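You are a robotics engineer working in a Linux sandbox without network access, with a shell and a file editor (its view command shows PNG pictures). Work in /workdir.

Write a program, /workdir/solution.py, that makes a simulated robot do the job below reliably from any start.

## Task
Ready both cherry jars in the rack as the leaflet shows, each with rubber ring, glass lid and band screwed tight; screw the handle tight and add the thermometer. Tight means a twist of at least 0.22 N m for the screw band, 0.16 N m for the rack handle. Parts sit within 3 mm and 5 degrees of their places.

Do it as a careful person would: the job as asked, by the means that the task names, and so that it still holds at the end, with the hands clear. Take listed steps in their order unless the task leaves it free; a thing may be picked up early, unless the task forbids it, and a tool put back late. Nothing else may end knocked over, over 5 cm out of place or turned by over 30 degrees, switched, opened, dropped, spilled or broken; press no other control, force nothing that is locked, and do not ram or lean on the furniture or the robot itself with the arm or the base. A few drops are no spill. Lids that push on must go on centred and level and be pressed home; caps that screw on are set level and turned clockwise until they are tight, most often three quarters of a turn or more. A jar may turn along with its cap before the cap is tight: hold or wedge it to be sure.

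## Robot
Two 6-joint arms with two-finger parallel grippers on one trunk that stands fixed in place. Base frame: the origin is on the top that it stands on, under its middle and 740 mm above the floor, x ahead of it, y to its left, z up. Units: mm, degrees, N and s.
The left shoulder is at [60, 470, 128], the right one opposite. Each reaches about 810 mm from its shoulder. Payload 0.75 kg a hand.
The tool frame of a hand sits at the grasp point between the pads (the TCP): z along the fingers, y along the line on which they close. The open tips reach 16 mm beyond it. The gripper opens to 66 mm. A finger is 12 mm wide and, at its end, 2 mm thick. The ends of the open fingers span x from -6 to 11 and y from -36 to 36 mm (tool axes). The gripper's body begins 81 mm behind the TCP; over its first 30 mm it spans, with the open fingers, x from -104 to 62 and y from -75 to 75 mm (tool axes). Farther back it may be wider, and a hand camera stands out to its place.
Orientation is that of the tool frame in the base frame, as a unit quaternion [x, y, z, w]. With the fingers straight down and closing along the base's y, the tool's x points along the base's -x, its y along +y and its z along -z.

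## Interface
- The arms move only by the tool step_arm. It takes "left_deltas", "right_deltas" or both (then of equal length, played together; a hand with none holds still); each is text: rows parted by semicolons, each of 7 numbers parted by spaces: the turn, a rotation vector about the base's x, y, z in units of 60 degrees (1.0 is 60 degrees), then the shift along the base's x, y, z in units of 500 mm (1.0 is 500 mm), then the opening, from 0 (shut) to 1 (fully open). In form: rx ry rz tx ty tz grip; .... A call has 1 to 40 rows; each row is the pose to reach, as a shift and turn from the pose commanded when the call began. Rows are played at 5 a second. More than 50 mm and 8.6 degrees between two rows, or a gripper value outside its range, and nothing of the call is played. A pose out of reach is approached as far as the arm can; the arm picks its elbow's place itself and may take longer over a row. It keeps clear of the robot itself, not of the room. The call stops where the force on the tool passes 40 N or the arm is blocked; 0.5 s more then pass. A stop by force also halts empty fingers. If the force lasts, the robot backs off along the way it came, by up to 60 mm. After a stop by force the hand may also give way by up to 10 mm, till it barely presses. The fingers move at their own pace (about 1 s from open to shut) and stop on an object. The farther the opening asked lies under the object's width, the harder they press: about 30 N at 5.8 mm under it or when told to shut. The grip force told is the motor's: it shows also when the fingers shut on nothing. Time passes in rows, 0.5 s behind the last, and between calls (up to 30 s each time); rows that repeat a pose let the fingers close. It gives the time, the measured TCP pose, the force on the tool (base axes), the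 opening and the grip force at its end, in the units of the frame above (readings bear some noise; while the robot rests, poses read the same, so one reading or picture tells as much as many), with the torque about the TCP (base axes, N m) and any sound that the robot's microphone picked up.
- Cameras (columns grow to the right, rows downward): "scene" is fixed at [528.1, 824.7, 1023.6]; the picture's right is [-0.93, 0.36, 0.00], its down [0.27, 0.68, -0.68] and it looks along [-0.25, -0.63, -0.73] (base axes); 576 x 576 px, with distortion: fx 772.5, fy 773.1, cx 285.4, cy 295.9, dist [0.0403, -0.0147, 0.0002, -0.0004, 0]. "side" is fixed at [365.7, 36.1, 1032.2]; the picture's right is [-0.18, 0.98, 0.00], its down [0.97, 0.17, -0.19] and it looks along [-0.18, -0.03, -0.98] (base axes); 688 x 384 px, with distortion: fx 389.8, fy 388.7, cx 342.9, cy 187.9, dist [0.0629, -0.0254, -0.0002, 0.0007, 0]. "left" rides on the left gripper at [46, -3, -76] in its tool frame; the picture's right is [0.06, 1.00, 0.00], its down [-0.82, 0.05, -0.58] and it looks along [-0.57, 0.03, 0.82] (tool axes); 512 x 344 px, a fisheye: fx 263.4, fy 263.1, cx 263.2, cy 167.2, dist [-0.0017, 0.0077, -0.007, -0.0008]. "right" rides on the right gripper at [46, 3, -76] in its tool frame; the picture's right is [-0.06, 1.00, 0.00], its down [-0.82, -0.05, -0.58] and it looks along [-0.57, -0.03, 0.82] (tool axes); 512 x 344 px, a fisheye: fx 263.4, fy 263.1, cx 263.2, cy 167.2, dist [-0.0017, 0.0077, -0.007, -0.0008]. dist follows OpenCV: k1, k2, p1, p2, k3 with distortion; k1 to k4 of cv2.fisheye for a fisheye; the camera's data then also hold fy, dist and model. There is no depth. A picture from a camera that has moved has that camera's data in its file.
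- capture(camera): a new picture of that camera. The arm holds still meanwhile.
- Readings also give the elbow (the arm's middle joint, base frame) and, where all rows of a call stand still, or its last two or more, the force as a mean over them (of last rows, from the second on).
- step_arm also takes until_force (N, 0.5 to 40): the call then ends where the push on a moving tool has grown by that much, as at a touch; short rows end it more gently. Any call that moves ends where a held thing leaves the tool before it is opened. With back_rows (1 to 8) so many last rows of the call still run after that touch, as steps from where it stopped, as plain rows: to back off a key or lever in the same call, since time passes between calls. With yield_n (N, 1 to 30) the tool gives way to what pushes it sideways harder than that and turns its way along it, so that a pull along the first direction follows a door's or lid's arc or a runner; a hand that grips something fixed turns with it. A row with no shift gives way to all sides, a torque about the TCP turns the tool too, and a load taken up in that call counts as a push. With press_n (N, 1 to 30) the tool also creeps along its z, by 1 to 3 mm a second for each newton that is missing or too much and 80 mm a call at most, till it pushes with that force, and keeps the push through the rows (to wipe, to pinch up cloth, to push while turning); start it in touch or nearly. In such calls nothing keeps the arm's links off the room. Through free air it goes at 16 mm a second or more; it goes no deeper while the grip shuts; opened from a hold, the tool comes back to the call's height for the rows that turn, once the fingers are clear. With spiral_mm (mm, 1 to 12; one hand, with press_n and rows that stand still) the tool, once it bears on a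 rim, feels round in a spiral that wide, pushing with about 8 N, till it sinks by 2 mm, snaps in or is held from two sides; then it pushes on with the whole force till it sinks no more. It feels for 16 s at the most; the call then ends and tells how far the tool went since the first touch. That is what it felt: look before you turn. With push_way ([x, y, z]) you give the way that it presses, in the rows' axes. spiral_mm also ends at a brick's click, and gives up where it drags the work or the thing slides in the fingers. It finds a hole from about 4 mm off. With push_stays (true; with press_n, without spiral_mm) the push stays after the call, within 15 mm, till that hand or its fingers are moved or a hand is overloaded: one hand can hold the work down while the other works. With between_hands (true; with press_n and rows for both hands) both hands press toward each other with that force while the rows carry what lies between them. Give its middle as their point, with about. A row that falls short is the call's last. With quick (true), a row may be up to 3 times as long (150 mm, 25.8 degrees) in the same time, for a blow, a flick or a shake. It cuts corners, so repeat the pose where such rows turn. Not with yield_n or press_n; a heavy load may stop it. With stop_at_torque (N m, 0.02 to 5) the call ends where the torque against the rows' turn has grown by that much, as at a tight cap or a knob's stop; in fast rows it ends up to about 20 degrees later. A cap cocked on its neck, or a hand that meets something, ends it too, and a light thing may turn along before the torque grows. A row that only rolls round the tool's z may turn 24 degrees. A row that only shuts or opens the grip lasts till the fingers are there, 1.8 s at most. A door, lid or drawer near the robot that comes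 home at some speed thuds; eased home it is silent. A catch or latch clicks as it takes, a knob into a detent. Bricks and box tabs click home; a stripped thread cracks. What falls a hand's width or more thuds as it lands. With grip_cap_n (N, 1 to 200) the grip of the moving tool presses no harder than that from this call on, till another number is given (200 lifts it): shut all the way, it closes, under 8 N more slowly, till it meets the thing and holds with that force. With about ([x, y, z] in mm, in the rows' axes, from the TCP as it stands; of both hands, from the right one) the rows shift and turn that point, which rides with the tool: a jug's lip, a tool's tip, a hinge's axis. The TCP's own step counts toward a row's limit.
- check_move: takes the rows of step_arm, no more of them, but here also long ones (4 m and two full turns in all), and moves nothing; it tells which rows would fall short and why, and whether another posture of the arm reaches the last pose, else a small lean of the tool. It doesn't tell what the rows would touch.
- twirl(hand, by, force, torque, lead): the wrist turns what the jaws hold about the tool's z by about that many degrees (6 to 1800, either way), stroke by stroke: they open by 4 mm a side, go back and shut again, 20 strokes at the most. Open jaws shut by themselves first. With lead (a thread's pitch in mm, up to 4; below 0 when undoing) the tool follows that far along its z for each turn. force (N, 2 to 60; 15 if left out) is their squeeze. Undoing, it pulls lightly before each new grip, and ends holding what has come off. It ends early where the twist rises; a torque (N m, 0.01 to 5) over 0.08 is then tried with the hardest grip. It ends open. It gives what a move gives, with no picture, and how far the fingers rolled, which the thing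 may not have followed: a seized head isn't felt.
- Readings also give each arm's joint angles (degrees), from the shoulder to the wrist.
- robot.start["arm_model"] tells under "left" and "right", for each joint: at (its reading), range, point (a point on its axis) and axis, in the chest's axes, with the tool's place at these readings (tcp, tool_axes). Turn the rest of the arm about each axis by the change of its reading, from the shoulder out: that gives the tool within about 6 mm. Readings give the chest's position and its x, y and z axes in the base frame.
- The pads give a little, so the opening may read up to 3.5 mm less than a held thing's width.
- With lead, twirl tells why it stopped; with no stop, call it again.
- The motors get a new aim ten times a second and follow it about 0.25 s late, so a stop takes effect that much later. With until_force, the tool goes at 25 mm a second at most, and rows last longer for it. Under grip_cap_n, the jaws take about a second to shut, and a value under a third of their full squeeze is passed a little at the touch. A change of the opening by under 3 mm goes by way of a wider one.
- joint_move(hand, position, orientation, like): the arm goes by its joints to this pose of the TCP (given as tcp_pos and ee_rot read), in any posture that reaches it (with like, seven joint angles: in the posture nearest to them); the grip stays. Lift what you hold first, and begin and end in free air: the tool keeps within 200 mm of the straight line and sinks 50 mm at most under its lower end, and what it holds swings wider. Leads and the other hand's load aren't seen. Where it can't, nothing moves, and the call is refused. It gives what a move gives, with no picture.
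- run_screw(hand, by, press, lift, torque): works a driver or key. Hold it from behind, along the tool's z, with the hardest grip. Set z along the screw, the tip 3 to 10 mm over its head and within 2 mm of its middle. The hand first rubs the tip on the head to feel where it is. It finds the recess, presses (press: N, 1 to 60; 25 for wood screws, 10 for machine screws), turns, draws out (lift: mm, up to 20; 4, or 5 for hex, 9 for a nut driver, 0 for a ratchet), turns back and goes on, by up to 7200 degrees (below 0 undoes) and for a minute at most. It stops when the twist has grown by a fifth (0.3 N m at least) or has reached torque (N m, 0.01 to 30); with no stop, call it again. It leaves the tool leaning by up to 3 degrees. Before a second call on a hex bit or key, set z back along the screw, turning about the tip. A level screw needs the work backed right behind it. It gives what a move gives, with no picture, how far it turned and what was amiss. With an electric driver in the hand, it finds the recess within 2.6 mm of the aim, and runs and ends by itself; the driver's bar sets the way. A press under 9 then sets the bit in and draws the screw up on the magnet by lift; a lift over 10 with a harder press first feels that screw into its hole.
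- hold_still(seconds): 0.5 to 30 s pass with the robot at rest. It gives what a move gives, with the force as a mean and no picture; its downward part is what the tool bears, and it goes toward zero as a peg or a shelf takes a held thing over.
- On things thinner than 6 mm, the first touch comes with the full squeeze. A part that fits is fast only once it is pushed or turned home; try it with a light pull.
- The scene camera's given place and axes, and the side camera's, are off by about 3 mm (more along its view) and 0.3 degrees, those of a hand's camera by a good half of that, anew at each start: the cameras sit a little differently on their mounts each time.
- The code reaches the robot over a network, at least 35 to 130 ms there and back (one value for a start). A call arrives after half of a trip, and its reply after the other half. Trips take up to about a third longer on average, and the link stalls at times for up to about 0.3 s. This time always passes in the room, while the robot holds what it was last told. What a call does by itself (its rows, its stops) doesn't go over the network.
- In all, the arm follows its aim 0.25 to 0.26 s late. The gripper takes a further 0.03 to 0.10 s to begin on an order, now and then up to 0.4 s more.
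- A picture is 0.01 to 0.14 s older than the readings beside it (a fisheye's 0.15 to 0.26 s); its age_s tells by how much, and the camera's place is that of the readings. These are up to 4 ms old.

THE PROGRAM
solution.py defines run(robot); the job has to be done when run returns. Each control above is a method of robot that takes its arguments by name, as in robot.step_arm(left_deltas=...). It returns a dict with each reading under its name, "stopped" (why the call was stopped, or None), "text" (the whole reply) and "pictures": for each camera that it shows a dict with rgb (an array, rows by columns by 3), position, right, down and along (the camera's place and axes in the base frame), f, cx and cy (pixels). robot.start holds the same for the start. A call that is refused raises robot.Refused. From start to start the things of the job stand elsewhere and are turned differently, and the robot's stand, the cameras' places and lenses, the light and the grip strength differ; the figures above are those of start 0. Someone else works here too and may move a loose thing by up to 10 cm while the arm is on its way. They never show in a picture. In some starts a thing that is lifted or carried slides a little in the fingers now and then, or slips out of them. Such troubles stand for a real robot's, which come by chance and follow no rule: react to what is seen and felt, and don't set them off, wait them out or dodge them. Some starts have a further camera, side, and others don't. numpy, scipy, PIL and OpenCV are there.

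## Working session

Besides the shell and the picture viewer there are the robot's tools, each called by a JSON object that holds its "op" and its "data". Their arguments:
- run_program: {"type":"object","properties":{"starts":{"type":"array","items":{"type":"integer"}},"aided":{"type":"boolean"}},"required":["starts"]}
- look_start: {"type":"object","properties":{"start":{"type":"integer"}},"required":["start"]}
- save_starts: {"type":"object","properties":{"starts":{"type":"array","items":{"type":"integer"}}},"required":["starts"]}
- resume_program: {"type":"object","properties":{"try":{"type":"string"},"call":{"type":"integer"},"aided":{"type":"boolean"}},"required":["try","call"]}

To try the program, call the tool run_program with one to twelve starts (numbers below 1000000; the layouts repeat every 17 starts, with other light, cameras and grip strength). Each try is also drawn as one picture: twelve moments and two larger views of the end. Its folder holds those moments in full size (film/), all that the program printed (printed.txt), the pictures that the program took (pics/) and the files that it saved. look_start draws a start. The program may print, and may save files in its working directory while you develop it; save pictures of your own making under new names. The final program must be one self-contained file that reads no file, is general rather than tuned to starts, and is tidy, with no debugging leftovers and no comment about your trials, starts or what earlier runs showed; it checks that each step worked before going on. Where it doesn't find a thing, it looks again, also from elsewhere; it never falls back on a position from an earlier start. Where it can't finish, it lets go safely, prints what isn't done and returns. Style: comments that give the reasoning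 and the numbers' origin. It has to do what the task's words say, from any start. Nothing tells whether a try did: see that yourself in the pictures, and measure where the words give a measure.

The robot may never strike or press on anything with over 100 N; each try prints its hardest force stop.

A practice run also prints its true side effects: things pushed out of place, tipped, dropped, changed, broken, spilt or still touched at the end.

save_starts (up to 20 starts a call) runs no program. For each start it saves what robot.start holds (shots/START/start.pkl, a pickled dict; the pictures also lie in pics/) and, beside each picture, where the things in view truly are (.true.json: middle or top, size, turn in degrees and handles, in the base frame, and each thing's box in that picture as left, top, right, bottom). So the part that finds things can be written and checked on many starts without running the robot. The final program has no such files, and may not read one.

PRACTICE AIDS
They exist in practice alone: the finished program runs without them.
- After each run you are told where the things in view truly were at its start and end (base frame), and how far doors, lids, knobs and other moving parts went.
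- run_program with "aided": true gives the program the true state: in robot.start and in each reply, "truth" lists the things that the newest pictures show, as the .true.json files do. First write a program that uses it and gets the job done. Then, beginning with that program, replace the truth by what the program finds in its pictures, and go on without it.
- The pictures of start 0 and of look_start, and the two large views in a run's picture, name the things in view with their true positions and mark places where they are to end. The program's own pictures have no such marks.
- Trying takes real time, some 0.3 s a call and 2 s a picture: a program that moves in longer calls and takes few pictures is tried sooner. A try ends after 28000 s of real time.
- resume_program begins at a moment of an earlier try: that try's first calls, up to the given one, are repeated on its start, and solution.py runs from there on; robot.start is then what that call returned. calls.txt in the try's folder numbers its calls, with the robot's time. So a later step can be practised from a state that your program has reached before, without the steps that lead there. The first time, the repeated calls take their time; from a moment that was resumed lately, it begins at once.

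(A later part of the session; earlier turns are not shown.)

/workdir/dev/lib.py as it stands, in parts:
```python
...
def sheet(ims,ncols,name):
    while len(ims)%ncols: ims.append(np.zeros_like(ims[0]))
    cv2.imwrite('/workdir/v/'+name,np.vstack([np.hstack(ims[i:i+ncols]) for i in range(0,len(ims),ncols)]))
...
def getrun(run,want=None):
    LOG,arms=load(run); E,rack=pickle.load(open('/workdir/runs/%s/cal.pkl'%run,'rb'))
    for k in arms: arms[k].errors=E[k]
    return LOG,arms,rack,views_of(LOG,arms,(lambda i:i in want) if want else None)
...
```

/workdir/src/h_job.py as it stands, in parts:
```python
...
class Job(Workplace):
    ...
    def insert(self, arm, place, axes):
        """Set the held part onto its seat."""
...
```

```bash
cd /workdir && for s in 10 13 9 2; do echo "--- $s"; awk '/##### the thermometer/,0' runs/020_start$s/dev.txt | grep -E "close|gripped|in hand|pick|=====|TROUBLE|highest" | cut -c1-200 | head -8; done; echo; awk '/##### tightening the band at the first/,/TIGHT/' runs/020_start9/dev.txt | grep -vE "lower" | sed -E 's/r rack \[[^|]*\|//; s/\| (r ring|ss lid)[^|]*//g; s/\| (r ring|ss lid)[^|]*//g' | cut -c1-200 | head -150
```

```text
--- 10
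1000 ===== thermometer tube right 12.78 0.0
1006 pick thermometer [ 293.87 -302.05    3.18] heading 36
1014 close [ 293.85 -301.89    4.52] [-0.06 -0.33  0.09] 1.0 ('off', array([ 4.9,  3.1, -1.5]), [6.0, 158.0], 'tilt', 0)
1021 gripped 11.2 [-0.22  0.3  -0.46] turn [-0.09  0.01  0.52]
1021 TROUBLE the fingers missed the thermometer r rack [157, -38, 22] y-75.0 t0 | erries [141, 26, 61] y-122.0 t0 | r ring [141, 26, 106] y-141.0 t0 | ss lid [174, -102, 114] y128.0 t0 | erries [174, 
1024 ===== thermometer tube right 12.69 0.0
1030 pick thermometer [ 293.92 -301.56    4.42] heading 36
1038 close [ 293.87 -301.9     4.62] [-0.1  -0.43  1.4 ] 1.0 ('off', array([ 4.9,  3.1, -1.4]), [6.0, 158.0], 'tilt', 0)
--- 13
1096 ===== thermometer tube left -195.55 0.0
1102 pick thermometer [ 39.72 267.31  -0.13] heading -96
1111 close [ 41.17 266.67   3.21] [-0.11 -0.16 -0.29] 0.79 ('off', array([ 2.2, -1.3, -2.8]), [6.0, 158.0], 'tilt', 0)
1117 gripped 11.2 [-0.55  0.16 -1.01] turn [0.32 0.52 0.53]
1117 TROUBLE the fingers missed the thermometer r rack [190, 111, 22] y71.0 t0 | erries [210, 173, 61] y128.0 t0 | r ring [210, 172, 106] y128.0 t0 | ss lid [211, 172, 114] y88.0 t0 | erries [168, 48,
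1120 ===== thermometer tube left -195.4 0.0
1127 pick thermometer [ 41.28 266.82   3.5 ] heading -95
1136 close [ 41.11 267.14   3.47] [0.11 0.47 0.76] 0.71 ('off', array([ 2.1, -0.9, -2.5]), [6.0, 158.0], 'tilt', 0)
--- 9
1141 ===== thermometer tube right 12.11 0.0
1148 pick thermometer [ 297.46 -257.12    1.49] heading 42
1156 close [ 297.95 -256.25    3.8 ] [-0.05 -0.41  1.32] 0.98 ('off', array([ 4.9,  2.8, -2.2]), [6.0, 158.0], 'tilt', 0)
1163 gripped 11.5 [-0.8   0.28 -1.03] turn [0.44 0.31 0.04]
1169 in hand [  2.3   -0.88 129.89] [-0.45 -0.88 -1.08] top [ 0.53  0.57 -1.07] tilt 0.42 0.79 ('off', array([-0.4, -0.1, -0.8]), [27.0, 179.0], 'tilt', 0)
1191 in hand [  1.9   -0.86 130.57] [-0.4   0.02  0.69] top [-0.4   0.02  0.69] tilt 1.46 0.81 ('off', array([-0.5,  0.9, -2. ]), [10.0, 163.0], 'tilt', 1)
1191 highest -0.29 [-1.21  0.82 -0.49] r rack [165, -21, 22] y-105.0 t0 | erries [181, 42, 61] y-122.0 t0 | r ring [148, -83, 106] y-26.0 t0 | ss lid [148, -83, 114] y-56.0 t0 | erries [148, -83, 61] 
--- 2
1111 ===== thermometer tube left -181.43 0.0
1119 pick thermometer [ 63.49 308.24   5.41] heading -89
1127 close [ 65.47 309.77   6.04] [-0.32  0.68  2.26] 0.77 ('off', array([ 4.5, -0.2,  0. ]), [6.0, 158.0], 'tilt', 0)
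1133 gripped 11.9 [ 0.04  0.46 -0.56] turn [ 0.25 -0.49 -0.6 ]
1139 in hand [  1.09  -0.7  130.8 ] [-0.89 -0.7  -0.64] top [ 0.43  0.09 -0.63] tilt 0.71 0.91 ('off', array([ 4.8, -0.5,  0.2]), [24.0, 176.0], 'tilt', 0)
1139 TROUBLE the left arm finds no free way r rack [178, -27, 22] y64.0 t0 | erries [148, -86, 61] y52.0 t0 | r ring [207, 32, 106] y110.0 t0 | ss lid [148, -86, 114] y97.0 t0 | erries [207, 33, 61] y
1155 ===== thermometer tube left -152.48 16.0
1159 pick thermometer [ 65.47 309.77   6.04] heading -148

491 ##### tightening the band at the first cup t 687.3
491 ===== hold right merit 8 heading 24 lean 84 roll -49 left roll 10 lean 3 stroke 60
501 holds 57.0 [0.9  1.45 0.38] [-0.6 -4.2  4.9]
506 locate screw band [-1.32  3.71  1.19] 0.95 ('off', array([-0.3,  3.2,  1.8]), [100.0, 129.0], 'tilt', 0)
513 gripped 53.0 [-0.06 -0.32  0.37] turn [-0.14  0.35  0.43]
514   wind 12 twist 0.01 [  2.2 -10.6   1.9] 53.0 [-0.13 -0.5  -0.11]
515   wind 24 twist -0.03 [ 2.1 -8.1  1.1] 53.0 [ 0.06 -0.2   0.51]
516   wind 36 twist 0.01 [-1.9  5.4 -3.8] 53.0 [-0.27  0.81  3.93]
517   wind 48 twist 0.04 [-3.2  6.7 -4. ] 53.0 [-0.22  0.93  6.31]
518   wind 60 twist 0.01 [-2.1  3.4 -2.5] 53.0 [-0.05  1.13  9.72]
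522 locate screw band [0.09 0.44 1.52] 0.94 ('off', array([-0.2,  3.7,  1.5]), [100.0, 129.0], 'tilt', 0)
522 stroke  erries [162, 55, 61] y-98.0 t0 | erries [181, -73, 61] y-85.0 t0 | w band [162, 55, 114] y157.0 t0 | w band [181, -73, 114] y-134.0 t0 | handle [277, -181, 88] y-78.0 t0
530 gripped 53.3 [-0.35  1.14  2.  ] turn [-0.12  0.55  0.29]
531   wind 12 twist -0.01 [  3.8 -13.8   1.6] 53.3 [-0.27  0.31  0.91]
532   wind 24 twist 0.00 [  1.9 -11.    2.6] 53.3 [-0.53 -0.21  4.12]
533   wind 36 twist 0.04 [-0.9  1.8 -2.8] 53.3 [-0.49  1.08  4.4 ]
534   wind 48 twist 0.00 [-1.9  6.1 -3. ] 53.3 [-0.06  1.52  8.71]
535   wind 60 twist 0.01 [-1.7  6.4 -1.7] 53.3 [ 0.08  1.48 14.94]
539 locate screw band [ 0.15 -0.04  2.54] 0.97 ('off', array([-0. ,  3.6,  1.8]), [100.0, 129.0], 'tilt', 0)
539 stroke  erries [162, 55, 61] y-98.0 t0 | erries [181, -73, 61] y-85.0 t0 | w band [162, 55, 114] y157.0 t0 | w band [181, -73, 114] y166.0 t0 | handle [277, -181, 88] y-78.0 t0
543 gripped 52.6 [-0.35  0.12 -0.37] turn [0.63 0.31 0.05]
544   wind 12 twist 0.09 [-2.8  8.1  0.4] 52.6 [-0.3   0.07 -0.56]
545   wind 24 twist 0.03 [-1.  2.  6.] 52.6 [-0.09 -0.01 -0.67]
546   wind 36 twist 0.04 [-0.5  1.3  5.3] 52.6 [ 0.06  0.01 -0.8 ]
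547   wind 48 twist 0.02 [ 1.  -3.5  8.7] 52.6 [ 0.15 -0.02 -0.94]
548   wind 60 twist 0.03 [-1.7  2.2  4.9] 52.6 [ 0.27  0.03 -1.11]
552 locate screw band [0.02 0.18 2.81] 0.95 ('off', array([0. , 3.8, 1.4]), [99.0, 128.0], 'tilt', 0)
552 stroke  erries [162, 55, 61] y-98.0 t0 | erries [181, -73, 61] y-85.0 t0 | w band [162, 55, 114] y157.0 t0 | w band [181, -73, 114] y107.0 t0 | handle [277, -181, 88] y-78.0 t0
556 gripped 53.0 [-0.68  0.81 -5.39] turn [1.47 0.17 0.16]
557   wind 12 twist 0.06 [-1.   3.1 -0.6] 53.0 [-0.49  0.79 -5.4 ]
558   wind 24 twist 0.02 [-1.1  3.3  0.3] 53.0 [-0.28  0.84 -5.64]
559   wind 36 twist 0.04 [ 1.7 -6.9  4.9] 53.0 [ 0.09  0.75 -5.8 ]
560   wind 48 twist 0.01 [ 0.6 -3.8  2.1] 53.0 [ 0.38  0.66 -5.89]
561   wind 60 twist 0.06 [  4.  -11.3   9.1] 53.0 [ 0.51  0.65 -5.98]
565 locate screw band [-0.01  0.01  2.6 ] 0.96 ('off', array([-0. ,  3.8,  1.4]), [99.0, 127.0], 'tilt', 0)
565 stroke  erries [162, 55, 61] y-98.0 t0 | erries [181, -73, 61] y-84.0 t0 | w band [162, 55, 114] y157.0 t0 | w band [181, -73, 113] y48.0 t0 | handle [277, -181, 88] y-78.0 t0
569 gripped 53.3 [-0.55  0.37 -2.18] turn [ 0.78 -0.01  0.12]
570   wind 12 twist 0.06 [-1.5  9.7 -0.5] 53.3 [-0.35  0.4  -2.36]
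571   wind 24 twist 0.05 [-0.3  5.6  1.1] 53.3 [-0.23  0.45 -2.43]
572   wind 36 twist -0.01 [-1.8  9.1 -0.2] 53.3 [ 0.11  0.53 -2.57]
573   wind 48 twist 0.00 [-2.1 13.8  1. ] 53.3 [ 0.31  0.36 -2.77]
574   wind 60 twist 0.05 [-0.9  6.7  1. ] 53.2 [ 0.51  0.22 -2.8 ]
578 locate screw band [ 0.13 -0.05  3.11] 0.95 ('off', array([0.1, 3.8, 2.3]), [98.0, 127.0], 'tilt', 0)
578 stroke  erries [162, 55, 61] y-98.0 t0 | erries [181, -73, 61] y-84.0 t0 | w band [162, 55, 114] y157.0 t0 | w band [181, -73, 112] y-12.0 t0 | handle [277, -181, 88] y-78.0 t0
588 gripped 52.6 [-0.45  0.11 -2.14] turn [ 0.14 -0.52 -0.06]
589   wind 12 twist 0.05 [ 2.3 -4.4 -0.4] 52.6 [-0.41  0.31 -2.33]
590   wind 24 twist 0.04 [  3.1 -11.4   5. ] 52.6 [-0.32  0.33 -2.47]
591   wind 36 twist 0.07 [-0.4  1.1  0.6] 52.6 [-0.2   0.55 -2.54]
592   wind 48 twist 0.05 [-0.2  1.2 -1.4] 52.6 [-0.21  0.91 -2.55]
593   wind 60 twist 0.02 [-3.1 12.4 -7.5] 52.6 [-0.29  1.29 -2.42]
597 locate screw band [-0.45  1.08  2.79] 0.96 ('off', array([-0.3,  3.9,  1.2]), [97.0, 126.0], 'tilt', 0)
597 stroke  erries [161, 56, 61] y-98.0 t0 | erries [181, -72, 61] y-84.0 t0 | w band [161, 56, 114] y157.0 t0 | w band [181, -72, 112] y-71.0 t0 | handle [277, -181, 88] y-78.0 t0
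604 gripped 53.2 [-0.34 -0.12 -0.78] turn [-0.06 -0.19  0.03]
605   wind 12 twist 0.03 [ 0.6 -1.5 -0.1] 53.2 [-0.29  0.07 -0.91]
606   wind 24 twist 0.06 [-0.6 -1.6  0.3] 53.2 [-0.32  0.24 -0.94]
607   wind 36 twist 0.05 [-1.9  4.1 -5.7] 53.2 [-0.36  0.62 -0.83]
608   wind 48 twist 0.07 [ 1.  -4.8  0. ] 53.2 [-0.46  1.27 -0.25]
609   wind 60 twist 0.03 [-2.1  5.4 -4.5] 53.2 [-0.56  1.54  0.02]
613 locate screw band [-0.22  0.42  2.8 ] 0.95 ('off', array([0.4, 3.3, 1.6]), [97.0, 125.0], 'tilt', 0)
613 stroke  erries [162, 57, 61] y-98.0 t0 | erries [180, -71, 61] y-84.0 t0 | w band [162, 57, 114] y157.0 t0 | w band [180, -71, 111] y-131.0 t0 | handle [277, -181, 88] y-78.0 t0
619 gripped 53.2 [-0.75  0.91 -1.63] turn [0.02 0.66 0.28]
620   wind 12 twist 0.06 [-0.5 -0.6 -2.7] 53.2 [-0.35  1.03 -1.67]
621   wind 24 twist 0.06 [-2.7  5.8 -5.6] 53.2 [-0.32  1.5  -1.56]
622   wind 36 twist 0.07 [-2.4  7.8 -7.3] 53.2 [-0.13  1.93 -0.97]
623   wind 48 twist 0.03 [ -1.9   6.9 -10.8] 52.7 [0.53 2.29 1.34]
624   wind 60 twist 0.04 [ -0.5   4.  -11.1] 52.6 [0.86 2.02 1.47]
628 locate screw band [-0.25  0.09  2.94] 0.95 ('off', array([0.2, 3.4, 2. ]), [96.0, 125.0], 'tilt', 0)
628 stroke  erries [162, 57, 61] y-98.0 t0 | erries [180, -71, 61] y-84.0 t0 | w band [162, 57, 114] y157.0 t0 | w band [180, -71, 110] y173.0 t0 | handle [277, -181, 88] y-78.0 t0
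632 gripped 52.7 [-0.56  1.11 -1.38] turn [0.73 0.31 0.3 ]
633   wind 12 twist 0.01 [-1.7  4.5  0.8] 52.7 [-0.23  1.13 -1.49]
634   wind 24 twist 0.08 [-2.1  5.6  1.3] 52.7 [ 0.22  1.19 -1.59]
635   wind 36 twist 0.02 [-3.5 13.7 -0.2] 52.7 [ 0.57  1.17 -1.85]
636   wind 48 twist 0.06 [-0.6  2.7  4.5] 52.7 [ 1.13  0.75 -1.83]
637   wind 60 twist 0.05 [-2.8  9.5  0. ] 52.7 [ 1.39  0.82 -2.12]
641 locate screw band [ 0.46 -0.01  2.9 ] 0.95 ('off', array([0.7, 3.4, 1.3]), [95.0, 124.0], 'tilt', 0)
641 stroke  erries [162, 57, 61] y-98.0 t0 | erries [180, -71, 61] y-84.0 t0 | w band [162, 57, 114] y157.0 t0 | w band [180, -71, 110] y113.0 t0 | handle [277, -181, 88] y-78.0 t0
645 gripped 53.3 [-1.35  1.8   0.65] turn [ 0.5   0.05 -0.17]
646   wind 12 twist 0.04 [ 0. -4. -1.] 53.3 [-1.01  1.51  0.41]
647   wind 24 twist 0.06 [-2.7 10.1 -9. ] 53.3 [-0.78  1.85  0.73]
648   wind 36 twist 0.06 [ 0.4 -0.1 -1.3] 53.3 [-0.38  1.39  0.46]
649   wind 48 twist -0.00 [-3.2 12.1 -8.4] 53.3 [-0.42  2.    1.45]
650   wind 60 twist 0.11 [-2.5  9.9 -7.4] 53.3 [-0.13  2.    1.58]
654 locate screw band [-0.49  0.12  2.54] 0.95 ('off', array([0.2, 3.5, 1.7]), [95.0, 123.0], 'tilt', 0)
654 stroke  erries [162, 57, 61] y-98.0 t0 | erries [180, -71, 61] y-84.0 t0 | w band [162, 57, 114] y157.0 t0 | w band [180, -71, 109] y54.0 t0 | handle [277, -181, 88] y-78.0 t0
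659 gripped 52.6 [-0.44  0.46  0.57] turn [ 0.3   0.12 -0.01]
660   wind 12 twist 0.06 [ 0.1 -2.2 -1.7] 52.6 [-0.38  0.54  0.34]
661   wind 24 twist 0.02 [  2.3 -12.7   2.4] 52.6 [-0.07  0.31  0.16]
662   wind 36 twist 0.01 [ 1.8 -4.4 -0.6] 52.6 [-0.12  0.56  0.15]
663   wind 48 twist 0.03 [ 0.2 -1.8 -2.5] 52.6 [0.19 0.77 0.12]
664   wind 60 twist 0.01 [-2.8 11.1 -9.7] 52.6 [0.06 1.85 1.14]
668 locate screw band [-0.18  0.52  2.  ] 0.92 ('off', array([-0. ,  4. ,  2.1]), [94.0, 123.0], 'tilt', 0)
668 stroke  erries [161, 58, 61] y-98.0 t0 | erries [180, -71, 61] y-84.0 t0 | w band [161, 58, 114] y157.0 t0 | w band [180, -71, 108] y-5.0 t0 | handle [277, -181, 88] y-78.0 t0
674 gripped 53.0 [-0.42 -0.16 -1.68] turn [-0.15 -0.46  0.05]
678   wind 12 twist 0.20 [  2.5 -10.3   1.1] 53.0 [-0.25 -0.13 -1.71]
682   wind 16 twist 0.34 [-0.3  0.9 -1.4] 53.0 [-0.27  0.09 -1.68]
686 locate screw band [ 0.09 -0.21  1.51] 0.95 ('off', array([0.1, 2.8, 1.7]), [94.0, 122.0], 'tilt', 0)
686 TIGHT [0.01 0.01 0.03 0.06 0.05 0.02 0.03 0.04 0.05 0.11 0.01 0.34] 6.5 True  erries [161, 58, 61] y-98.0 t0 | erries [180, -70, 61] y-84.0 t0 | w band [161, 58, 114] y157.0 t0 | w band [180, -70,
```

```bash
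cd /workdir && for s in 15 2 10; do awk '/##### tightening the handle/,/TIGHT/' runs/020_start$s/dev.txt | grep -E "wind|stroke|=====" | sed -E 's/\| erries.*//' | awk '{ if ($2=="wind") printf "%s:%s ", $3,$5; else print "\n" $0}' ; echo; done; awk '/##### tightening the handle/,/TIGHT/' runs/020_start15/dev.txt | grep -E "wind" | cut -c1-100 | sed -n '1,24p;118,135p'
```

```text
836 ===== handle right 12 0.0 29
12:0.03 24:0.04 36:0.02 48:0.07 60:0.05 72:0.05 84:0.01 96:0.03 108:0.02 120:0.02 132:0.07 144:0.02 156:0.05 168:0.05 180:0.02 192:0.05 204:0.08 216:0.05 228:0.04 240:0.08 252:0.01 264:0.04 276:0.02 280:0.05 
882 stroke r rack [176, -52, 22] y58.0 t0 
12:0.04 24:0.09 36:0.05 48:0.04 60:0.02 72:0.04 84:0.03 96:0.04 108:0.05 120:0.07 132:0.04 144:0.03 156:0.05 168:0.04 180:0.04 192:0.07 204:0.06 216:0.06 228:0.13 240:0.03 252:0.07 264:0.11 276:0.07 280:0.05 
919 stroke r rack [174, -53, 22] y49.0 t0 
12:0.02 24:0.02 36:0.08 48:0.07 60:0.07 72:0.06 84:0.04 96:0.06 108:0.03 120:0.03 132:0.03 144:0.01 156:0.06 168:0.05 180:0.10 192:-0.00 204:0.06 216:0.08 228:0.06 240:0.07 252:0.05 264:0.08 276:0.04 280:0.06 
956 stroke r rack [171, -55, 22] y35.0 t0 
12:0.06 24:0.05 36:0.05 48:0.07 60:0.05 72:0.07 84:0.03 96:0.06 108:0.05 120:0.04 132:0.05 144:0.00 156:0.04 168:0.05 180:0.08 192:0.06 204:0.07 216:0.05 228:0.04 240:0.04 252:0.03 264:0.07 276:0.03 280:0.07 
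992 stroke r rack [169, -55, 22] y23.0 t0 
12:0.06 24:0.02 36:0.01 48:0.04 60:0.07 72:0.05 84:0.04 96:0.00 108:0.02 120:0.08 132:0.06 144:0.05 156:0.06 168:0.06 180:0.04 192:0.04 204:0.03 216:0.04 228:0.05 240:0.07 252:0.07 264:0.07 276:0.04 280:0.04 
1030 stroke r rack [167, -57, 22] y11.0 t0 
12:0.02 24:0.05 36:0.11 48:0.12 60:0.24 64:0.29 

892 ===== handle right 12 0.0 29
12:0.06 24:0.07 36:0.08 48:0.06 60:0.03 72:0.07 84:0.02 96:0.07 108:0.05 120:0.02 132:0.05 144:0.08 156:0.06 168:0.05 180:0.06 192:0.04 204:0.10 216:0.08 228:0.05 240:0.05 252:0.05 264:0.04 276:0.09 280:0.02 
938 stroke r rack [186, -20, 22] y84.0 t0 
12:0.08 24:0.04 36:0.04 48:0.07 60:0.03 72:0.10 84:0.07 96:0.03 108:0.06 120:0.06 132:0.07 144:0.05 156:0.04 168:0.02 180:0.08 192:0.02 204:0.06 216:0.06 228:0.08 240:0.08 252:0.05 264:0.03 276:0.06 280:0.04 
974 stroke r rack [182, -21, 22] y73.0 t0 
12:0.06 24:0.07 36:0.08 48:0.02 60:0.04 72:0.07 84:0.05 96:0.02 108:0.08 120:0.03 132:0.04 144:0.09 156:0.03 168:0.05 180:0.06 192:0.07 204:0.04 216:0.07 228:0.02 240:0.09 252:0.03 264:0.03 276:0.02 280:0.06 
1012 stroke r rack [180, -23, 22] y71.0 t0 
12:0.04 24:0.08 36:0.05 48:0.03 60:0.10 72:0.06 84:0.07 96:0.07 108:0.08 120:0.05 132:0.04 144:0.05 156:0.06 168:0.03 180:0.04 192:0.06 204:0.06 216:0.08 228:0.06 240:0.06 252:0.02 264:0.04 276:0.07 280:0.05 
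1051 stroke r rack [180, -25, 22] y69.0 t0 
12:0.07 24:0.07 36:0.06 48:0.05 60:0.08 72:0.10 84:0.03 96:0.00 108:0.04 120:0.05 132:0.07 144:0.07 156:0.03 168:0.07 180:0.03 192:0.05 204:0.10 216:0.09 228:0.03 240:0.06 252:0.03 264:0.03 276:0.06 280:0.06 
1090 stroke r rack [178, -26, 22] y65.0 t0 
12:0.09 24:0.21 28:0.27 

806 ===== handle right 12 0.0 29
12:0.06 24:0.08 36:0.08 48:0.07 60:0.07 72:0.03 84:0.11 96:0.06 108:0.04 120:0.08 132:0.05 144:0.05 156:0.09 168:0.03 180:0.04 192:0.05 204:0.06 216:0.03 228:0.10 240:0.05 252:0.02 264:0.04 276:0.07 280:0.05 
846 stroke r rack [157, -38, 22] y-75.0 t0 
12:0.05 24:0.07 36:0.04 48:0.06 60:0.00 72:0.08 84:0.07 96:0.07 108:0.07 120:0.03 132:0.07 144:0.06 156:0.05 168:0.09 180:0.02 192:0.11 204:0.01 216:0.04 228:0.02 240:0.08 252:0.05 264:0.05 276:0.09 280:0.05 
881 stroke r rack [157, -39, 22] y-75.0 t0 
12:0.05 24:0.05 36:0.07 48:0.07 60:0.06 72:0.09 84:0.03 96:0.04 108:0.04 120:0.05 132:0.07 144:0.07 156:0.05 168:0.05 180:0.04 192:0.05 204:0.09 216:0.05 228:0.04 240:0.06 252:0.03 264:0.05 276:0.06 280:0.07 
918 stroke r rack [157, -39, 22] y-75.0 t0 
12:0.08 24:0.01 36:0.08 48:0.06 60:0.08 72:0.08 84:0.04 96:0.02 108:0.04 120:0.04 132:0.05 144:0.06 156:0.07 168:0.08 180:0.05 192:-0.01 204:0.06 216:0.07 228:0.03 240:0.05 252:0.04 264:0.03 276:0.04 280:0.04 
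955 stroke r rack [157, -39, 22] y-75.0 t0 
12:0.07 24:0.08 36:0.07 48:0.01 60:0.06 72:0.06 84:0.08 96:0.06 108:0.03 120:0.07 132:0.05 144:0.05 156:0.05 168:0.09 180:0.09 192:0.07 204:0.10 216:0.09 228:0.08 240:0.07 252:0.03 264:0.13 268:0.15 272:0.19 276:0.25 
853   wind 12 twist 0.03 [ 1.   7.5 -0.5] 30.4 [ 0.13 -0.42 -0.55]
854   wind 24 twist 0.04 [ 1.6  5.5 -0.7] 30.4 [ 0.11 -0.75 -0.59]
855   wind 36 twist 0.02 [1.5 5.1 0.2] 30.4 [ 0.16 -0.96 -0.56]
856   wind 48 twist 0.07 [ 1.7  5.  -0.3] 30.4 [ 0.1  -1.27 -0.57]
857   wind 60 twist 0.05 [-1.4 -4.9 -6. ] 30.4 [-0.31 -2.92 -0.37]
858   wind 72 twist 0.05 [-0.2 -3.4 -4.4] 30.4 [-0.36 -3.13 -0.3 ]
859   wind 84 twist 0.01 [-0.3 -3.9 -3.5] 30.4 [-0.41 -3.32 -0.28]
860   wind 96 twist 0.03 [ 0.  -5.8 -6.7] 30.4 [-0.31 -3.6  -0.28]
861   wind 108 twist 0.02 [-2.1 -9.  -7.5] 30.4 [-0.62 -3.78 -0.37]
862   wind 120 twist 0.02 [ -2.5 -10.2  -7.8] 30.4 [-0.91 -3.67 -0.31]
863   wind 132 twist 0.07 [-2.4 -9.3 -8.4] 30.4 [-0.79 -3.71 -0.47]
864   wind 144 twist 0.02 [-1.  -7.5 -7.3] 30.4 [-1.   -3.62 -0.39]
865   wind 156 twist 0.05 [-0.8 -4.3 -3.1] 30.4 [-1.13 -3.49 -0.57]
866   wind 168 twist 0.05 [-2.5 -7.6 -6.8] 30.4 [-1.48 -3.03 -0.62]
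867   wind 180 twist 0.02 [-1.9 -4.9 -3.8] 30.4 [-1.61 -2.73 -0.59]
868   wind 192 twist 0.05 [-0.2 -1.4  0.2] 30.4 [-1.54 -2.45 -0.57]
869   wind 204 twist 0.08 [-0.9 -4.  -2.2] 30.4 [-1.33 -2.15 -0.59]
870   wind 216 twist 0.05 [0.6 1.7 0.4] 30.4 [-1.26 -1.93 -0.68]
871   wind 228 twist 0.04 [0.4 4.4 3.3] 30.4 [-1.21 -1.75 -0.76]
872   wind 240 twist 0.08 [0.6 3.4 4.6] 30.4 [-1.11 -1.44 -0.79]
873   wind 252 twist 0.01 [ 0.   0.6 -0.9] 30.4 [-1.04 -1.36 -0.72]
874   wind 264 twist 0.04 [0.5 1.9 0.3] 30.4 [-1.08 -1.25 -0.87]
875   wind 276 twist 0.02 [0.2 1.8 0.1] 30.4 [-0.99 -1.19 -0.86]
876   wind 280 twist 0.05 [-0.1  2.7 -0.2] 30.4 [-0.9  -1.18 -0.83]
1022   wind 264 twist 0.07 [-0.7  3.6  0.4] 30.4 [-1.66 -1.65  0.16]
1023   wind 276 twist 0.04 [-1.3  4.5  1.3] 30.4 [-1.7  -1.13  0.18]
1024   wind 280 twist 0.04 [ 0.3  4.7 -0.1] 30.4 [-1.71 -1.09  0.12]
1036   wind 12 twist 0.02 [1.1 2.2 8.8] 30.7 [0.04 0.29 0.35]
1037   wind 24 twist 0.05 [1.6 2.3 7.6] 30.7 [0.02 0.01 0.22]
1038   wind 36 twist 0.11 [ 0.2 -3.4  0.6] 30.7 [-0.01  0.    0.21]
1039   wind 48 twist 0.12 [1.1 1.1 7.1] 30.7 [-0.39  0.13  0.14]
1043   wind 60 twist 0.24 [ 1.6 -0.6  6.4] 30.7 [-0.32  0.24  0.15]
1047   wind 64 twist 0.29 [-0.3 -3.8  2.5] 30.7 [-0.37  0.33  0.01]
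```

```bash
cd /workdir && awk '$1>=245 && $1<=350' runs/020_start13/dev.txt | sed -E 's/ r rack.*//' | cut -c1-175; awk '$1>=357 && $1<=387' runs/020_start2/dev.txt | sed -E 's/ r rack.*//' | cut -c1-175
```

```text
249 close [ 289.77 -170.2    16.82] [-0.47 -0.16  0.45] 0.87 ('off', array([-6.2, -3.2,  0.3]), [16.0, 20.0], 'tilt', 0)
250    lower [0.27 0.7  8.05] [1.4 1.8 3.8] [-1.05  1.    1.    1.06 -1.   -0.1 ]
251    lower [-0.09 -0.01  4.94] [0.5 0.9 2. ] [-0.77  0.94  1.32  0.24 -2.    0.07]
252    lower [0.54 0.34 1.88] [0.6 0.7 3.3] [-0.55  0.84  1.57  0.19 -1.97  0.29]
253    lower [ 0.18 -0.4   0.28] [0.7 0.  2.3] [-0.42  0.95  1.29  0.59 -1.54  0.43]
255 gripped 46.5 [ 0.11 -0.75 -1.53] turn [-0.24  0.15 -0.41]
261 in hand [ 3.97 -0.25 11.44] [ 0.15 -0.25 -1.03] top [ 0.12 -0.08 -1.03] tilt 3.4 1.0 ('off', array([-1.9,  1. , -0.2]), [124.0, 131.0], 'tilt', 3)
261 locate jar [-0.06 -0.15  0.6 ] 1.0 ('off', array([-1.5, -0.1,  0.6]), [8.0, 114.0], 'tilt', 0)
262    lower [ 0.06  0.78 16.69] [ 2.6 15.3  2. ] [-1. -1.  1.  1. -1. -1.]
263    lower [ 0.1  -0.09 13.96] [ 2.6 13.8  2.5] [-0.52 -0.93  1.06 -0.04 -1.49 -1.15]
264    lower [ 0.2  -0.04 11.23] [ 3.7 14.2  1.8] [-0.47 -0.87  1.04 -0.02 -1.33 -1.15]
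265    lower [ 0.08 -0.63  7.34] [ 1.8 15.2  2.2] [-0.52 -0.84  0.47  0.15 -0.77 -1.17]
266    lower [ 0.17 -0.42  7.37] [ 2.7 14.3  1.2] [-0.43 -0.82  0.51  0.28 -1.19 -1.15]
267    lower [ 0.19 -0.23  6.68] [ 3.  13.   1.5] [-0.5  -0.76  0.91  0.78 -2.   -1.17]
268    lower [ 0.3  -0.14  5.9 ] [ 3.1 13.1  1.8] [-0.43 -0.72  1.27  1.11 -2.   -1.16]
269    lower [0.41 0.37 5.43] [ 2.3 10.3  1.5] [-0.44 -0.68  1.83  1.6  -2.   -1.01]
270    lower [0.63 0.67 2.71] [ 2.1 11.7  1.3] [-0.38 -0.69  1.73  1.72 -1.27 -1.15]
271    lower [0.71 0.67 1.93] [ 2.5 12.2  4.9] [-0.02 -0.57  1.84  0.8  -1.59 -1.05]
272    lower [0.68 1.02 2.01] [2.3 7.9 4. ] [ 0.4  -0.48  2.   -0.59 -2.   -0.92]
273    lower [0.78 1.14 2.02] [ 2.3 11.   7.9] [ 0.45 -0.36  2.   -0.61 -2.   -0.9 ]
274 inserted rubber ring [0.72 1.17 2.05] [ 0.7  2.5 -0.2] ([169.0, 50.0, 112.0], [109.0, 114.0], 1, 137.0)
276 in hand [ 4.14 -0.06 10.22] [ 0.16  0.19 -1.21] top [ 0.21  0.04 -1.22] tilt 3.8 0.78 ('off', array([-1.9, -0.1,  0.9]), [109.0, 114.0], 'tilt', 1)
276 highest 5.03 [0.56 1.01 3.45]
280 in hand [ 4.03 -0.26 11.28] [-0.1  -0.21  1.06] top [-0.16 -0.05  1.07] tilt 0.36 1.0 ('off', array([-2. ,  0.4, -0.1]), [121.0, 126.0], 'tilt', 1)
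280 locate jar [0.1  0.47 0.35] 1.0 ('off', array([-1.4,  0.4,  0.3]), [8.0, 114.0], 'tilt', 0)
280    lower [ 0.45 -0.07 14.45] [-0.9 -5.6  0.2] [ 1.59  1.   -1.   -1.    1.    0.99]
281    lower [-1.19 -2.    8.33] [0.3 1.2 1.6] [ 0.74  0.98 -0.5  -0.13  0.41  0.25]
282    lower [-0.3  -1.88  7.32] [-0.9 -3.9  0.3] [ 0.63  0.86 -0.21  0.64 -2.    0.6 ]
283    lower [-0.04 -0.31  7.09] [-0.8  0.   1.5] [ 0.53  0.83 -0.02  0.85 -2.    0.19]
284    lower [0.22 0.58 6.75] [0.  0.2 1.9] [ 0.53  0.82  0.82  1.01 -2.    0.18]
285    lower [0.12 0.55 6.33] [ 1.1 -0.8  2.4] [ 0.54  0.82  0.75  0.95 -1.25  0.03]
286    lower [0.21 0.62 4.05] [0.1 2.8 3.3] [ 0.58  0.8   0.81  0.98 -0.7   0.04]
287    lower [0.28 0.47 2.07] [1.6 4.1 9.9] [ 0.65  0.8   1.06  1.01 -1.47  0.05]
288 inserted rubber ring [0.3  0.53 2.04] [0.2 3.2 7.1] ([168.0, 50.0, 111.0], [109.0, 114.0], 1, 138.0)
290 in hand [ 4.06 -0.14  9.61] [ 0.03  0.12 -1.67] top [ 0.2   0.1  -1.67] tilt 2.84 0.77 ('off', array([-1.3, -0.1,  2.2]), [109.0, 114.0], 'tilt', 1)
290 highest 4.9 [0.17 0.51 3.72]
294 in hand [ 4.02 -0.24 11.37] [-0.05 -0.09  1.76] top [-0.22 -0.07  1.76] tilt 0.27 1.0 ('off', array([-1.8,  0.8, -0.2]), [122.0, 127.0], 'tilt', 1)
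294 locate jar [0.01 0.09 0.2 ] 1.0 ('off', array([-1.4,  0.5,  0.2]), [8.0, 114.0], 'tilt', 0)
294    lower [ 0.54 -0.73 15.31] [ 2.7 15.   2. ] [-1.   -1.    1.    1.   -1.   -0.09]
295    lower [ 0.75 -0.19 14.67] [ 3.2 13.3  2.2] [-0.94 -0.95  1.92  1.98 -2.   -0.07]
296    lower [ 0.59 -0.79  8.99] [ 2.5 12.6  1.6] [-0.97 -0.93  0.91  2.   -0.48 -0.47]
297    lower [-0.54 -0.19  8.58] [ 2.3 11.4  0.7] [-0.76 -0.87  0.57  0.07  0.08 -0.39]
298    lower [0.33 0.63 7.22] [ 2.6 14.5  1.5] [-0.59 -0.81  0.75  0.13  0.68 -0.5 ]
299    lower [-0.01 -0.    6.33] [ 3.3 14.1  0.5] [-0.67 -0.79  0.4   0.29  1.26 -0.37]
300    lower [0.   0.29 5.15] [ 2.5 13.8  1.8] [-0.7  -0.76  0.69  0.27  0.94 -0.38]
301    lower [-0.49  0.48  4.45] [ 2.2 13.1  3.4] [-0.85 -0.64  0.81 -0.31  0.71 -0.41]
302    lower [-0.5  -0.    2.25] [ 3.1 12.9  4.2] [-0.8  -0.56  0.54 -0.29  0.71 -0.39]
303    lower [-0.5   0.04  2.24] [ 2.3 12.2  3.8] [-0.72 -0.42  0.72 -0.54  0.23 -0.51]
304    lower [-0.38  0.04  2.15] [ 2.8 11.   6.4] [-0.74 -0.25  0.74 -0.23  0.14 -0.52]
305    lower [-0.38  0.12  2.19] [ 1.8 10.8  6.2] [-0.69 -0.12  0.96 -0.44 -0.38 -0.5 ]
306    lower [-0.28  0.3   2.25] [1.  6.9 5.5] [-0.65 -0.04  1.41 -0.46 -1.29 -0.49]
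307    lower [-0.23  0.51  2.17] [1.3 9.  9.4] [-0.69  0.16  1.26 -0.35 -0.72 -0.5 ]
308 inserted rubber ring [-0.25  0.45  2.15] [0.  2.8 2.9] ([169.0, 50.0, 112.0], [109.0, 114.0], 1, 137.0)
310 in hand [ 4.06 -0.14 10.69] [ 0.05  0.1  -0.68] top [ 0.09  0.01 -0.68] tilt 3.28 0.76 ('off', array([-1.6, -0.3,  0.4]), [109.0, 114.0], 'tilt', 1)
310 highest 4.28 [-0.31  0.32  2.92]
314 in hand [ 4.01 -0.29 11.44] [-0.06 -0.15  0.75] top [-0.09 -0.06  0.75] tilt 0.24 1.0 ('off', array([-1.4,  0.9, -0.2]), [123.0, 128.0], 'tilt', 1)
314 locate jar [0.36 0.02 0.56] 1.0 ('off', array([-1. ,  0.5,  0.6]), [8.0, 114.0], 'tilt', 0)
314    lower [-0.26  0.33 16.26] [ -2.8 -12.   -2.6] [ 1.    1.   -1.   -1.    1.   -0.04]
315    lower [-1.02 -1.31 11.71] [1.4 1.4 2.4] [ 0.67  0.9   0.6  -1.27 -1.29 -0.14]
316    lower [-0.11 -0.6   6.54] [1.  3.7 2.6] [ 0.44  0.77  0.37 -0.28 -0.97 -0.07]
317    lower [-0.21 -0.64  6.05] [1.1 3.1 2.3] [ 0.44  0.75  0.37 -0.43 -1.68 -0.08]
318    lower [-0.11 -0.46  5.82] [-0.6 -5.   0.2] [ 0.47  0.72  0.58 -0.54 -2.   -0.07]
319    lower [0.48 1.09 3.36] [2.  4.  3.8] [ 0.37  0.72  0.53  0.17 -0.13 -0.11]
320    lower [0.46 1.02 1.83] [ 1.8  6.6 10.1] [ 0.36  0.71  1.01  0.2  -1.38 -0.51]
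321 inserted rubber ring [0.47 1.16 1.79] [ 0.1 -0.1  5.6] ([168.0, 50.0, 111.0], [106.0, 117.0], 6, 138.0)
323 in hand [ 4.08 -0.27  9.14] [ 0.08  0.02 -2.3 ] top [ 0.06  0.08 -2.29] tilt 1.85 0.77 ('off', array([-1.7,  0.5,  2.6]), [106.0, 117.0], 'tilt', 6)
323 highest 4.86 [0.46 0.98 4.09]
327 in hand [ 4.14 -0.29 11.34] [ 0.06 -0.02  2.2 ] top [-0.18 -0.08  2.21] tilt 4.96 0.99 ('off', array([-1.7, -0. ,  0.5]), [121.0, 131.0], 'tilt', 6)
327 locate jar [-0.54 -0.23  0.37] 1.0 ('off', array([-1.6,  0.3,  0.4]), [8.0, 114.0], 'tilt', 0)
328    lower [ 0.15 -0.56 17.5 ] [ 2.2 12.9  1.2] [ 1. -1.  1. -1. -1. -1.]
329    lower [-0.17  0.87 17.45] [ 2.9 11.8  2.2] [ 0.51 -0.95  2.   -0.48 -2.   -0.99]
330    lower [-0.56 -0.01 11.27] [ 2.4 12.4  1.6] [ 0.38 -0.89  0.84 -1.    0.57 -1.03]
331    lower [-0.55 -0.26  9.27] [1.8 9.8 1.1] [ 0.41 -0.88  1.13 -1.82 -0.65 -1.03]
332    lower [0.22 0.03 6.86] [ 3.5 13.3  0.9] [ 0.4  -0.81 -0.01 -1.21  2.   -0.96]
333    lower [0.33 0.15 5.83] [ 2.9 13.   0.8] [ 0.45 -0.78  0.33 -1.23  1.27 -0.96]
334    lower [0.26 0.05 4.75] [ 1.7 13.1  1.9] [ 0.38 -0.73  0.6  -0.67  0.61 -0.98]
335    lower [0.43 0.04 2.7 ] [ 1.7 11.7  2.6] [ 0.27 -0.67  0.5  -0.07  0.9  -1.04]
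336    lower [ 0.17 -0.17  1.95] [ 2.8 12.4  4.6] [ 0.15 -0.55  0.62 -0.16  0.17 -1.08]
337    lower [ 0.18 -0.26  1.92] [ 2.5 11.   5. ] [ 0.17 -0.41  0.73 -0.19 -0.32 -1.08]
338    lower [ 0.21 -0.17  1.96] [2.4 9.7 5.4] [ 0.18 -0.31  1.01 -0.23 -1.01 -1.08]
339    lower [ 0.24 -0.16  1.95] [1.3 9.7 6.2] [ 0.15 -0.18  1.14 -0.13 -1.4  -1.09]
340    lower [ 0.46 -0.08  1.94] [1.6 8.6 8.1] [ 0.11 -0.06  1.36  0.37 -1.88 -1.01]
341 inserted rubber ring [ 0.48 -0.09  1.95] [0.6 5.2 3.2] ([169.0, 50.0, 112.0], [107.0, 117.0], 6, 137.0)
343 in hand [ 4.07 -0.08  9.54] [-0.07  0.21 -1.79] top [-0.22  0.13 -1.78] tilt 1.72 0.77 ('off', array([-2.3,  0.1,  1.3]), [107.0, 117.0], 'tilt', 6)
343 highest 4.47 [ 0.24 -0.28  3.75]
347 in hand [ 4.42 -0.25 11.07] [ 0.35 -0.18  1.53] top [ 0.11 -0.14  1.57] tilt 7.43 0.97 ('off', array([-1.5,  0.1,  0.4]), [119.0, 131.0], 'tilt', 8)
347 locate jar [ 0.11 -0.5   0.32] 1.0 ('off', array([-1.5, -1.2,  0.3]), [8.0, 114.0], 'tilt', 0)
347 TROUBLE the rubber ring has swung in the fingers
363 locate jar [-0.48  1.58  0.92] 0.98 ('off', array([ 4.1, -0.1,  0.9]), [8.0, 114.0], 'tilt', 0)
363 pick glass lid [347.66 184.89  -1.02] heading -45
372 close [346.42 183.53   1.34] [ 0.32 -0.19 -0.18] 1.0 ('off', array([3.4, 0.5, 1.6]), [0.0, 13.0], 'tilt', 0)
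373    lower [1.37 2.12 8.36] [0.6 0.2 2.8] [-1.    1.    1.   -1.   -1.   -0.31]
374    lower [1.62 0.43 5.51] [ 1.6 -1.1  3.7] [-1.06  1.    1.29  1.01 -0.99 -0.71]
375    lower [-0.99 -0.02  3.12] [ 0.8 -0.6  2.9] [-1.59  1.22  0.77 -0.04 -0.71 -1.8 ]
376    lower [-0.94  0.03  2.07] [-0.5 -1.   2.6] [-1.54  1.14  0.71 -1.28 -0.91 -1.79]
377    lower [-0.74 -0.34  1.  ] [ 0.  -0.6  3.5] [-1.63  1.03  0.74 -2.   -0.85 -1.8 ]
378    lower [-0.72 -0.18  0.66] [ 0.  -0.9  2.9] [-1.54  1.02  0.78 -2.   -1.38 -1.78]
379    lower [ 1.62  0.63 -0.06] [ 1.3 -1.1  2.3] [-1.54  1.02  0.59  2.    0.51 -1.78]
381 gripped 46.7 [ 1.25 -0.1  -0.14] turn [-0.19 -0.15 -0.21]
386 in hand [ 3.23  0.18 20.79] [-1.75  0.18  1.94] top [1.27 0.16 2.29] tilt 13.56 0.87 ('off', array([ 4.6,  0.7, -1.6]), [126.0, 139.0], 'tilt', 0)
386 locate jar [ 0.04 -0.12  1.03] 0.93 ('off', array([ 4.1, -0.3,  1. ]), [8.0, 114.0], 'tilt', 0)
386 TROUBLE the glass lid has swung in the fingers
```

```bash
cd /workdir && awk '$1>=1133 && $1<=1210' runs/020_start2/dev.txt | sed -E 's/ r rack.*//' | cut -c1-175; cat > /tmp/v1.py <<'E'
import sys; sys.path.insert(0,'/workdir/dev')
from lib import *
ims=[]
LOG,arms,rack,V=getrun('020_start2',[386,1139,1159,1179,1180,1181,1178,1177,1182,1183])
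print(list(V))
for i in V: ims.append(cv2.resize(V[i].raw[...,::-1].copy(),(768,516)))
sheet(ims[:4],2,'a.png')
E
python3 /tmp/v1.py
```

```text
1133 gripped 11.9 [ 0.04  0.46 -0.56] turn [ 0.25 -0.49 -0.6 ]
1134 deliberate [ 0.47 -2.15  0.  ]
1139 in hand [  1.09  -0.7  130.8 ] [-0.89 -0.7  -0.64] top [ 0.43  0.09 -0.63] tilt 0.71 0.91 ('off', array([ 4.8, -0.5,  0.2]), [24.0, 176.0], 'tilt', 0)
1139 TROUBLE the left arm finds no free way
1143    lower [-0.04 -0.05 24.81] [ 0.9 -5.4  1.3] [ 1.  -1.   1.  -0.8  1.   1. ]
1144    lower [-0.44  3.65 20.9 ] [-1.  -5.2  3.9] [-0.06 -0.86  0.85 -0.59 -1.95  0.3 ]
1145    lower [-0.47  1.96 18.27] [-0.4 -4.3  4.5] [ 0.01 -0.73  1.02 -1.02 -2.    0.3 ]
1146    lower [-1.09 -0.85 16.58] [ 1.5 -2.3  3.3] [-0.71 -0.69  1.46 -1.9  -2.   -0.69]
1147    lower [-0.83  0.33 15.43] [ 0.  -4.4  3.1] [-1.57 -0.64  1.09 -2.   -1.54 -1.05]
1148    lower [-0.31  0.41 15.14] [-0.9 -4.7  2.9] [ 0.32 -0.65  1.1  -2.   -1.84 -0.31]
1149    lower [ 0.56 -0.43 13.03] [ 0.5 -4.   3.6] [-2.   -0.62  1.18  1.02 -1.63 -2.  ]
1150    lower [ 0.47 -0.21 10.08] [-1.6 -3.7  3.1] [-2.   -0.61  0.92  1.52 -0.9  -2.  ]
1151    lower [0.47 0.41 7.31] [-0.7 -3.4  3.5] [-1.97 -0.59  0.91  1.5  -1.44 -2.  ]
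1152    lower [0.17 0.82 4.63] [ 0.3 -3.5  2.3] [-2.   -0.59  1.13  1.22 -2.   -2.  ]
1153    lower [0.01 1.02 0.07] [ 1.  -3.8  2.3] [-2.   -0.43  0.63  1.24 -0.99 -2.  ]
1155 ===== thermometer tube left -152.48 16.0
1159 locate tube [-0.26  0.14  0.29] 1.0 None
1159 pick thermometer [ 65.47 309.77   6.04] heading -148
1166 close [ 65.44 310.76   5.62] [0.32 0.37 0.51] 1.0 ('off', array([ 4.4, -0.2, -0.4]), [6.0, 158.0], 'tilt', 0)
1167    lower [-1.18  0.36  8.4 ] [1.2 2.2 4.2] [ 1.  1.  1.  1. -1. -1.]
1168    lower [-1.21  0.    5.18] [1.3 1.4 4.2] [ 0.59  0.96  1.12 -0.69 -1.71  0.69]
1169    lower [-0.76 -0.32  2.09] [-0.6  1.6  3.4] [ 0.72  0.8   1.18 -2.   -1.86  2.  ]
1170    lower [ 0.71 -0.69  0.89] [-0.8  0.1  3.3] [ 2.    0.32  1.11 -2.   -1.08  2.  ]
1171    lower [ 0.56  0.52 -0.68] [2.  0.1 3.4] [ 2.    0.41  0.55 -1.36 -0.25  2.  ]
1173 gripped 11.9 [-0.41  0.55 -0.85] turn [ 0.37 -0.14 -0.45]
1174 deliberate [-1.02 -1.95  0.  ]
1178 in hand [ 40.4    0.96 123.47] [-0.83  0.96 -2.4 ] top [ 1.23 -0.14 -2.96] tilt 1.68 0.77 ('off', array([5.2, 0.7, 2. ]), [28.0, 181.0], 'tilt', 1)
1180    lower [ 0.12  1.56 43.64] [  5.3 -14.7   4.2] [-1.   -0.96  1.   -2.46 -1.    0.97]
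1181    lower [ 0.79  0.77 40.49] [  4.  -11.1   3. ] [-0.63 -0.94  1.04 -2.   -1.27  1.48]
1182    lower [ 0.81  0.26 37.28] [  5.7 -14.7   3.1] [-0.53 -0.87  0.65 -1.34 -0.42  0.83]
1183    lower [ 0.75  0.23 37.27] [  5.  -13.4   4.4] [-0.57 -0.85  0.69 -0.53 -0.47  0.83]
1184    lower [ 0.85 -0.02 37.04] [  6.  -13.5   3.5] [-0.55 -0.84  0.65  0.21 -0.15  0.86]
1185    lower [ 0.52  0.92 34.69] [  6.4 -15.1   3.9] [-0.5  -0.79 -0.42  1.04  1.23  0.82]
1186    lower [-1.02  0.33 35.15] [ 3.2 -6.5  0.5] [-0.45 -0.78 -0.28 -0.44  0.46  0.91]
1187    lower [-0.9   0.18 35.43] [ 1.6 -4.4 -0.3] [-0.41 -0.76 -0.11 -1.29 -0.19  0.91]
1188    lower [-0.72 -0.11 35.58] [ 3.2 -9.   1.2] [-0.36 -0.73 -0.09 -2.   -0.29  0.76]
1189    lower [ 0.56 -0.74 33.35] [  6.  -15.8   4.2] [-0.4  -0.69 -0.99 -1.21  2.    0.83]
1190    lower [ 0.52 -0.57 32.88] [-0.3  0.3 -3.1] [-0.38 -0.65 -0.45 -1.28  0.68  0.9 ]
1191    lower [ 0.1  -0.42 30.16] [  6.1 -15.    3.2] [-0.55 -0.63 -0.66 -1.39  0.77  1.44]
1192    lower [ 0.48 -0.21 29.17] [  4.9 -10.2   2.8] [-0.29 -0.61  0.02 -1.41 -0.73  1.41]
1193    lower [ 0.36 -0.31 25.98] [  5.8 -12.9   2.9] [-0.32 -0.57 -0.25 -1.49 -0.18  1.42]
1194    lower [ 0.28 -0.31 21.49] [ 4.4 -8.9  2.3] [-0.24 -0.55 -0.78 -1.7   0.79  2.  ]
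1195    lower [ 0.35 -0.95 17.37] [  5.8 -11.9   3.6] [-0.15 -0.49 -1.15 -2.    2.    0.42]
1196    lower [ 0.37 -0.83 14.16] [ 1.6 -5.   0.6] [-0.1  -0.48 -0.87 -2.    1.28  0.48]
1197    lower [ 0.52 -1.03 10.95] [-0.5  0.9 -2.1] [-0.42 -0.43 -0.76 -1.31  1.15  0.91]
1198    lower [ 1.29 -1.17 10.99] [ 2.6 -5.7  2.6] [-0.73 -0.4   0.79  0.04 -1.87  0.48]
1199    lower [ 0.61 -1.3   3.88] [  4.  -10.2   2.2] [-1.01 -0.4  -0.45 -0.19  0.85  0.32]
1200    lower [ 0.73 -1.2   2.85] [ 3.5 -9.3  2.7] [-0.72 -0.38  0.31 -0.62 -1.06  0.87]
1201    lower [ 0.39 -1.39  1.87] [ 1.  -4.9  2.7] [-0.71 -0.4   1.   -1.15 -2.    0.75]
1202    lower [ 0.57 -1.15 -0.2 ] [-0.9  0.6  0.6] [-0.56 -0.35  0.66 -1.1  -1.56  1.36]
1202 inserted thermometer [ 0.57 -1.15 -0.2 ] [-0.9  0.6  0.6] ([217.0, -48.0, 84.0], [8.0, 161.0], 2, 65.0)
1204 in hand [ 39.72   1.27 124.44] [-0.68  0.31  0.97] top [-0.68  0.31  0.97] tilt 0.97 0.89 ('off', array([ 5.2, -1.6,  0.6]), [8.0, 161.0], 'tilt', 2)
1204 highest -0.74 [-0.05 -1.88 -0.87]
1208 SITS thermometer [-5.56 -1.74  0.57] tilt 2.07 1.0 True ('off', array([ 3.2, -0.7,  0.5]), [8.0, 160.0], 'tilt', 0)
[386, 1139, 1159, 1178]
```

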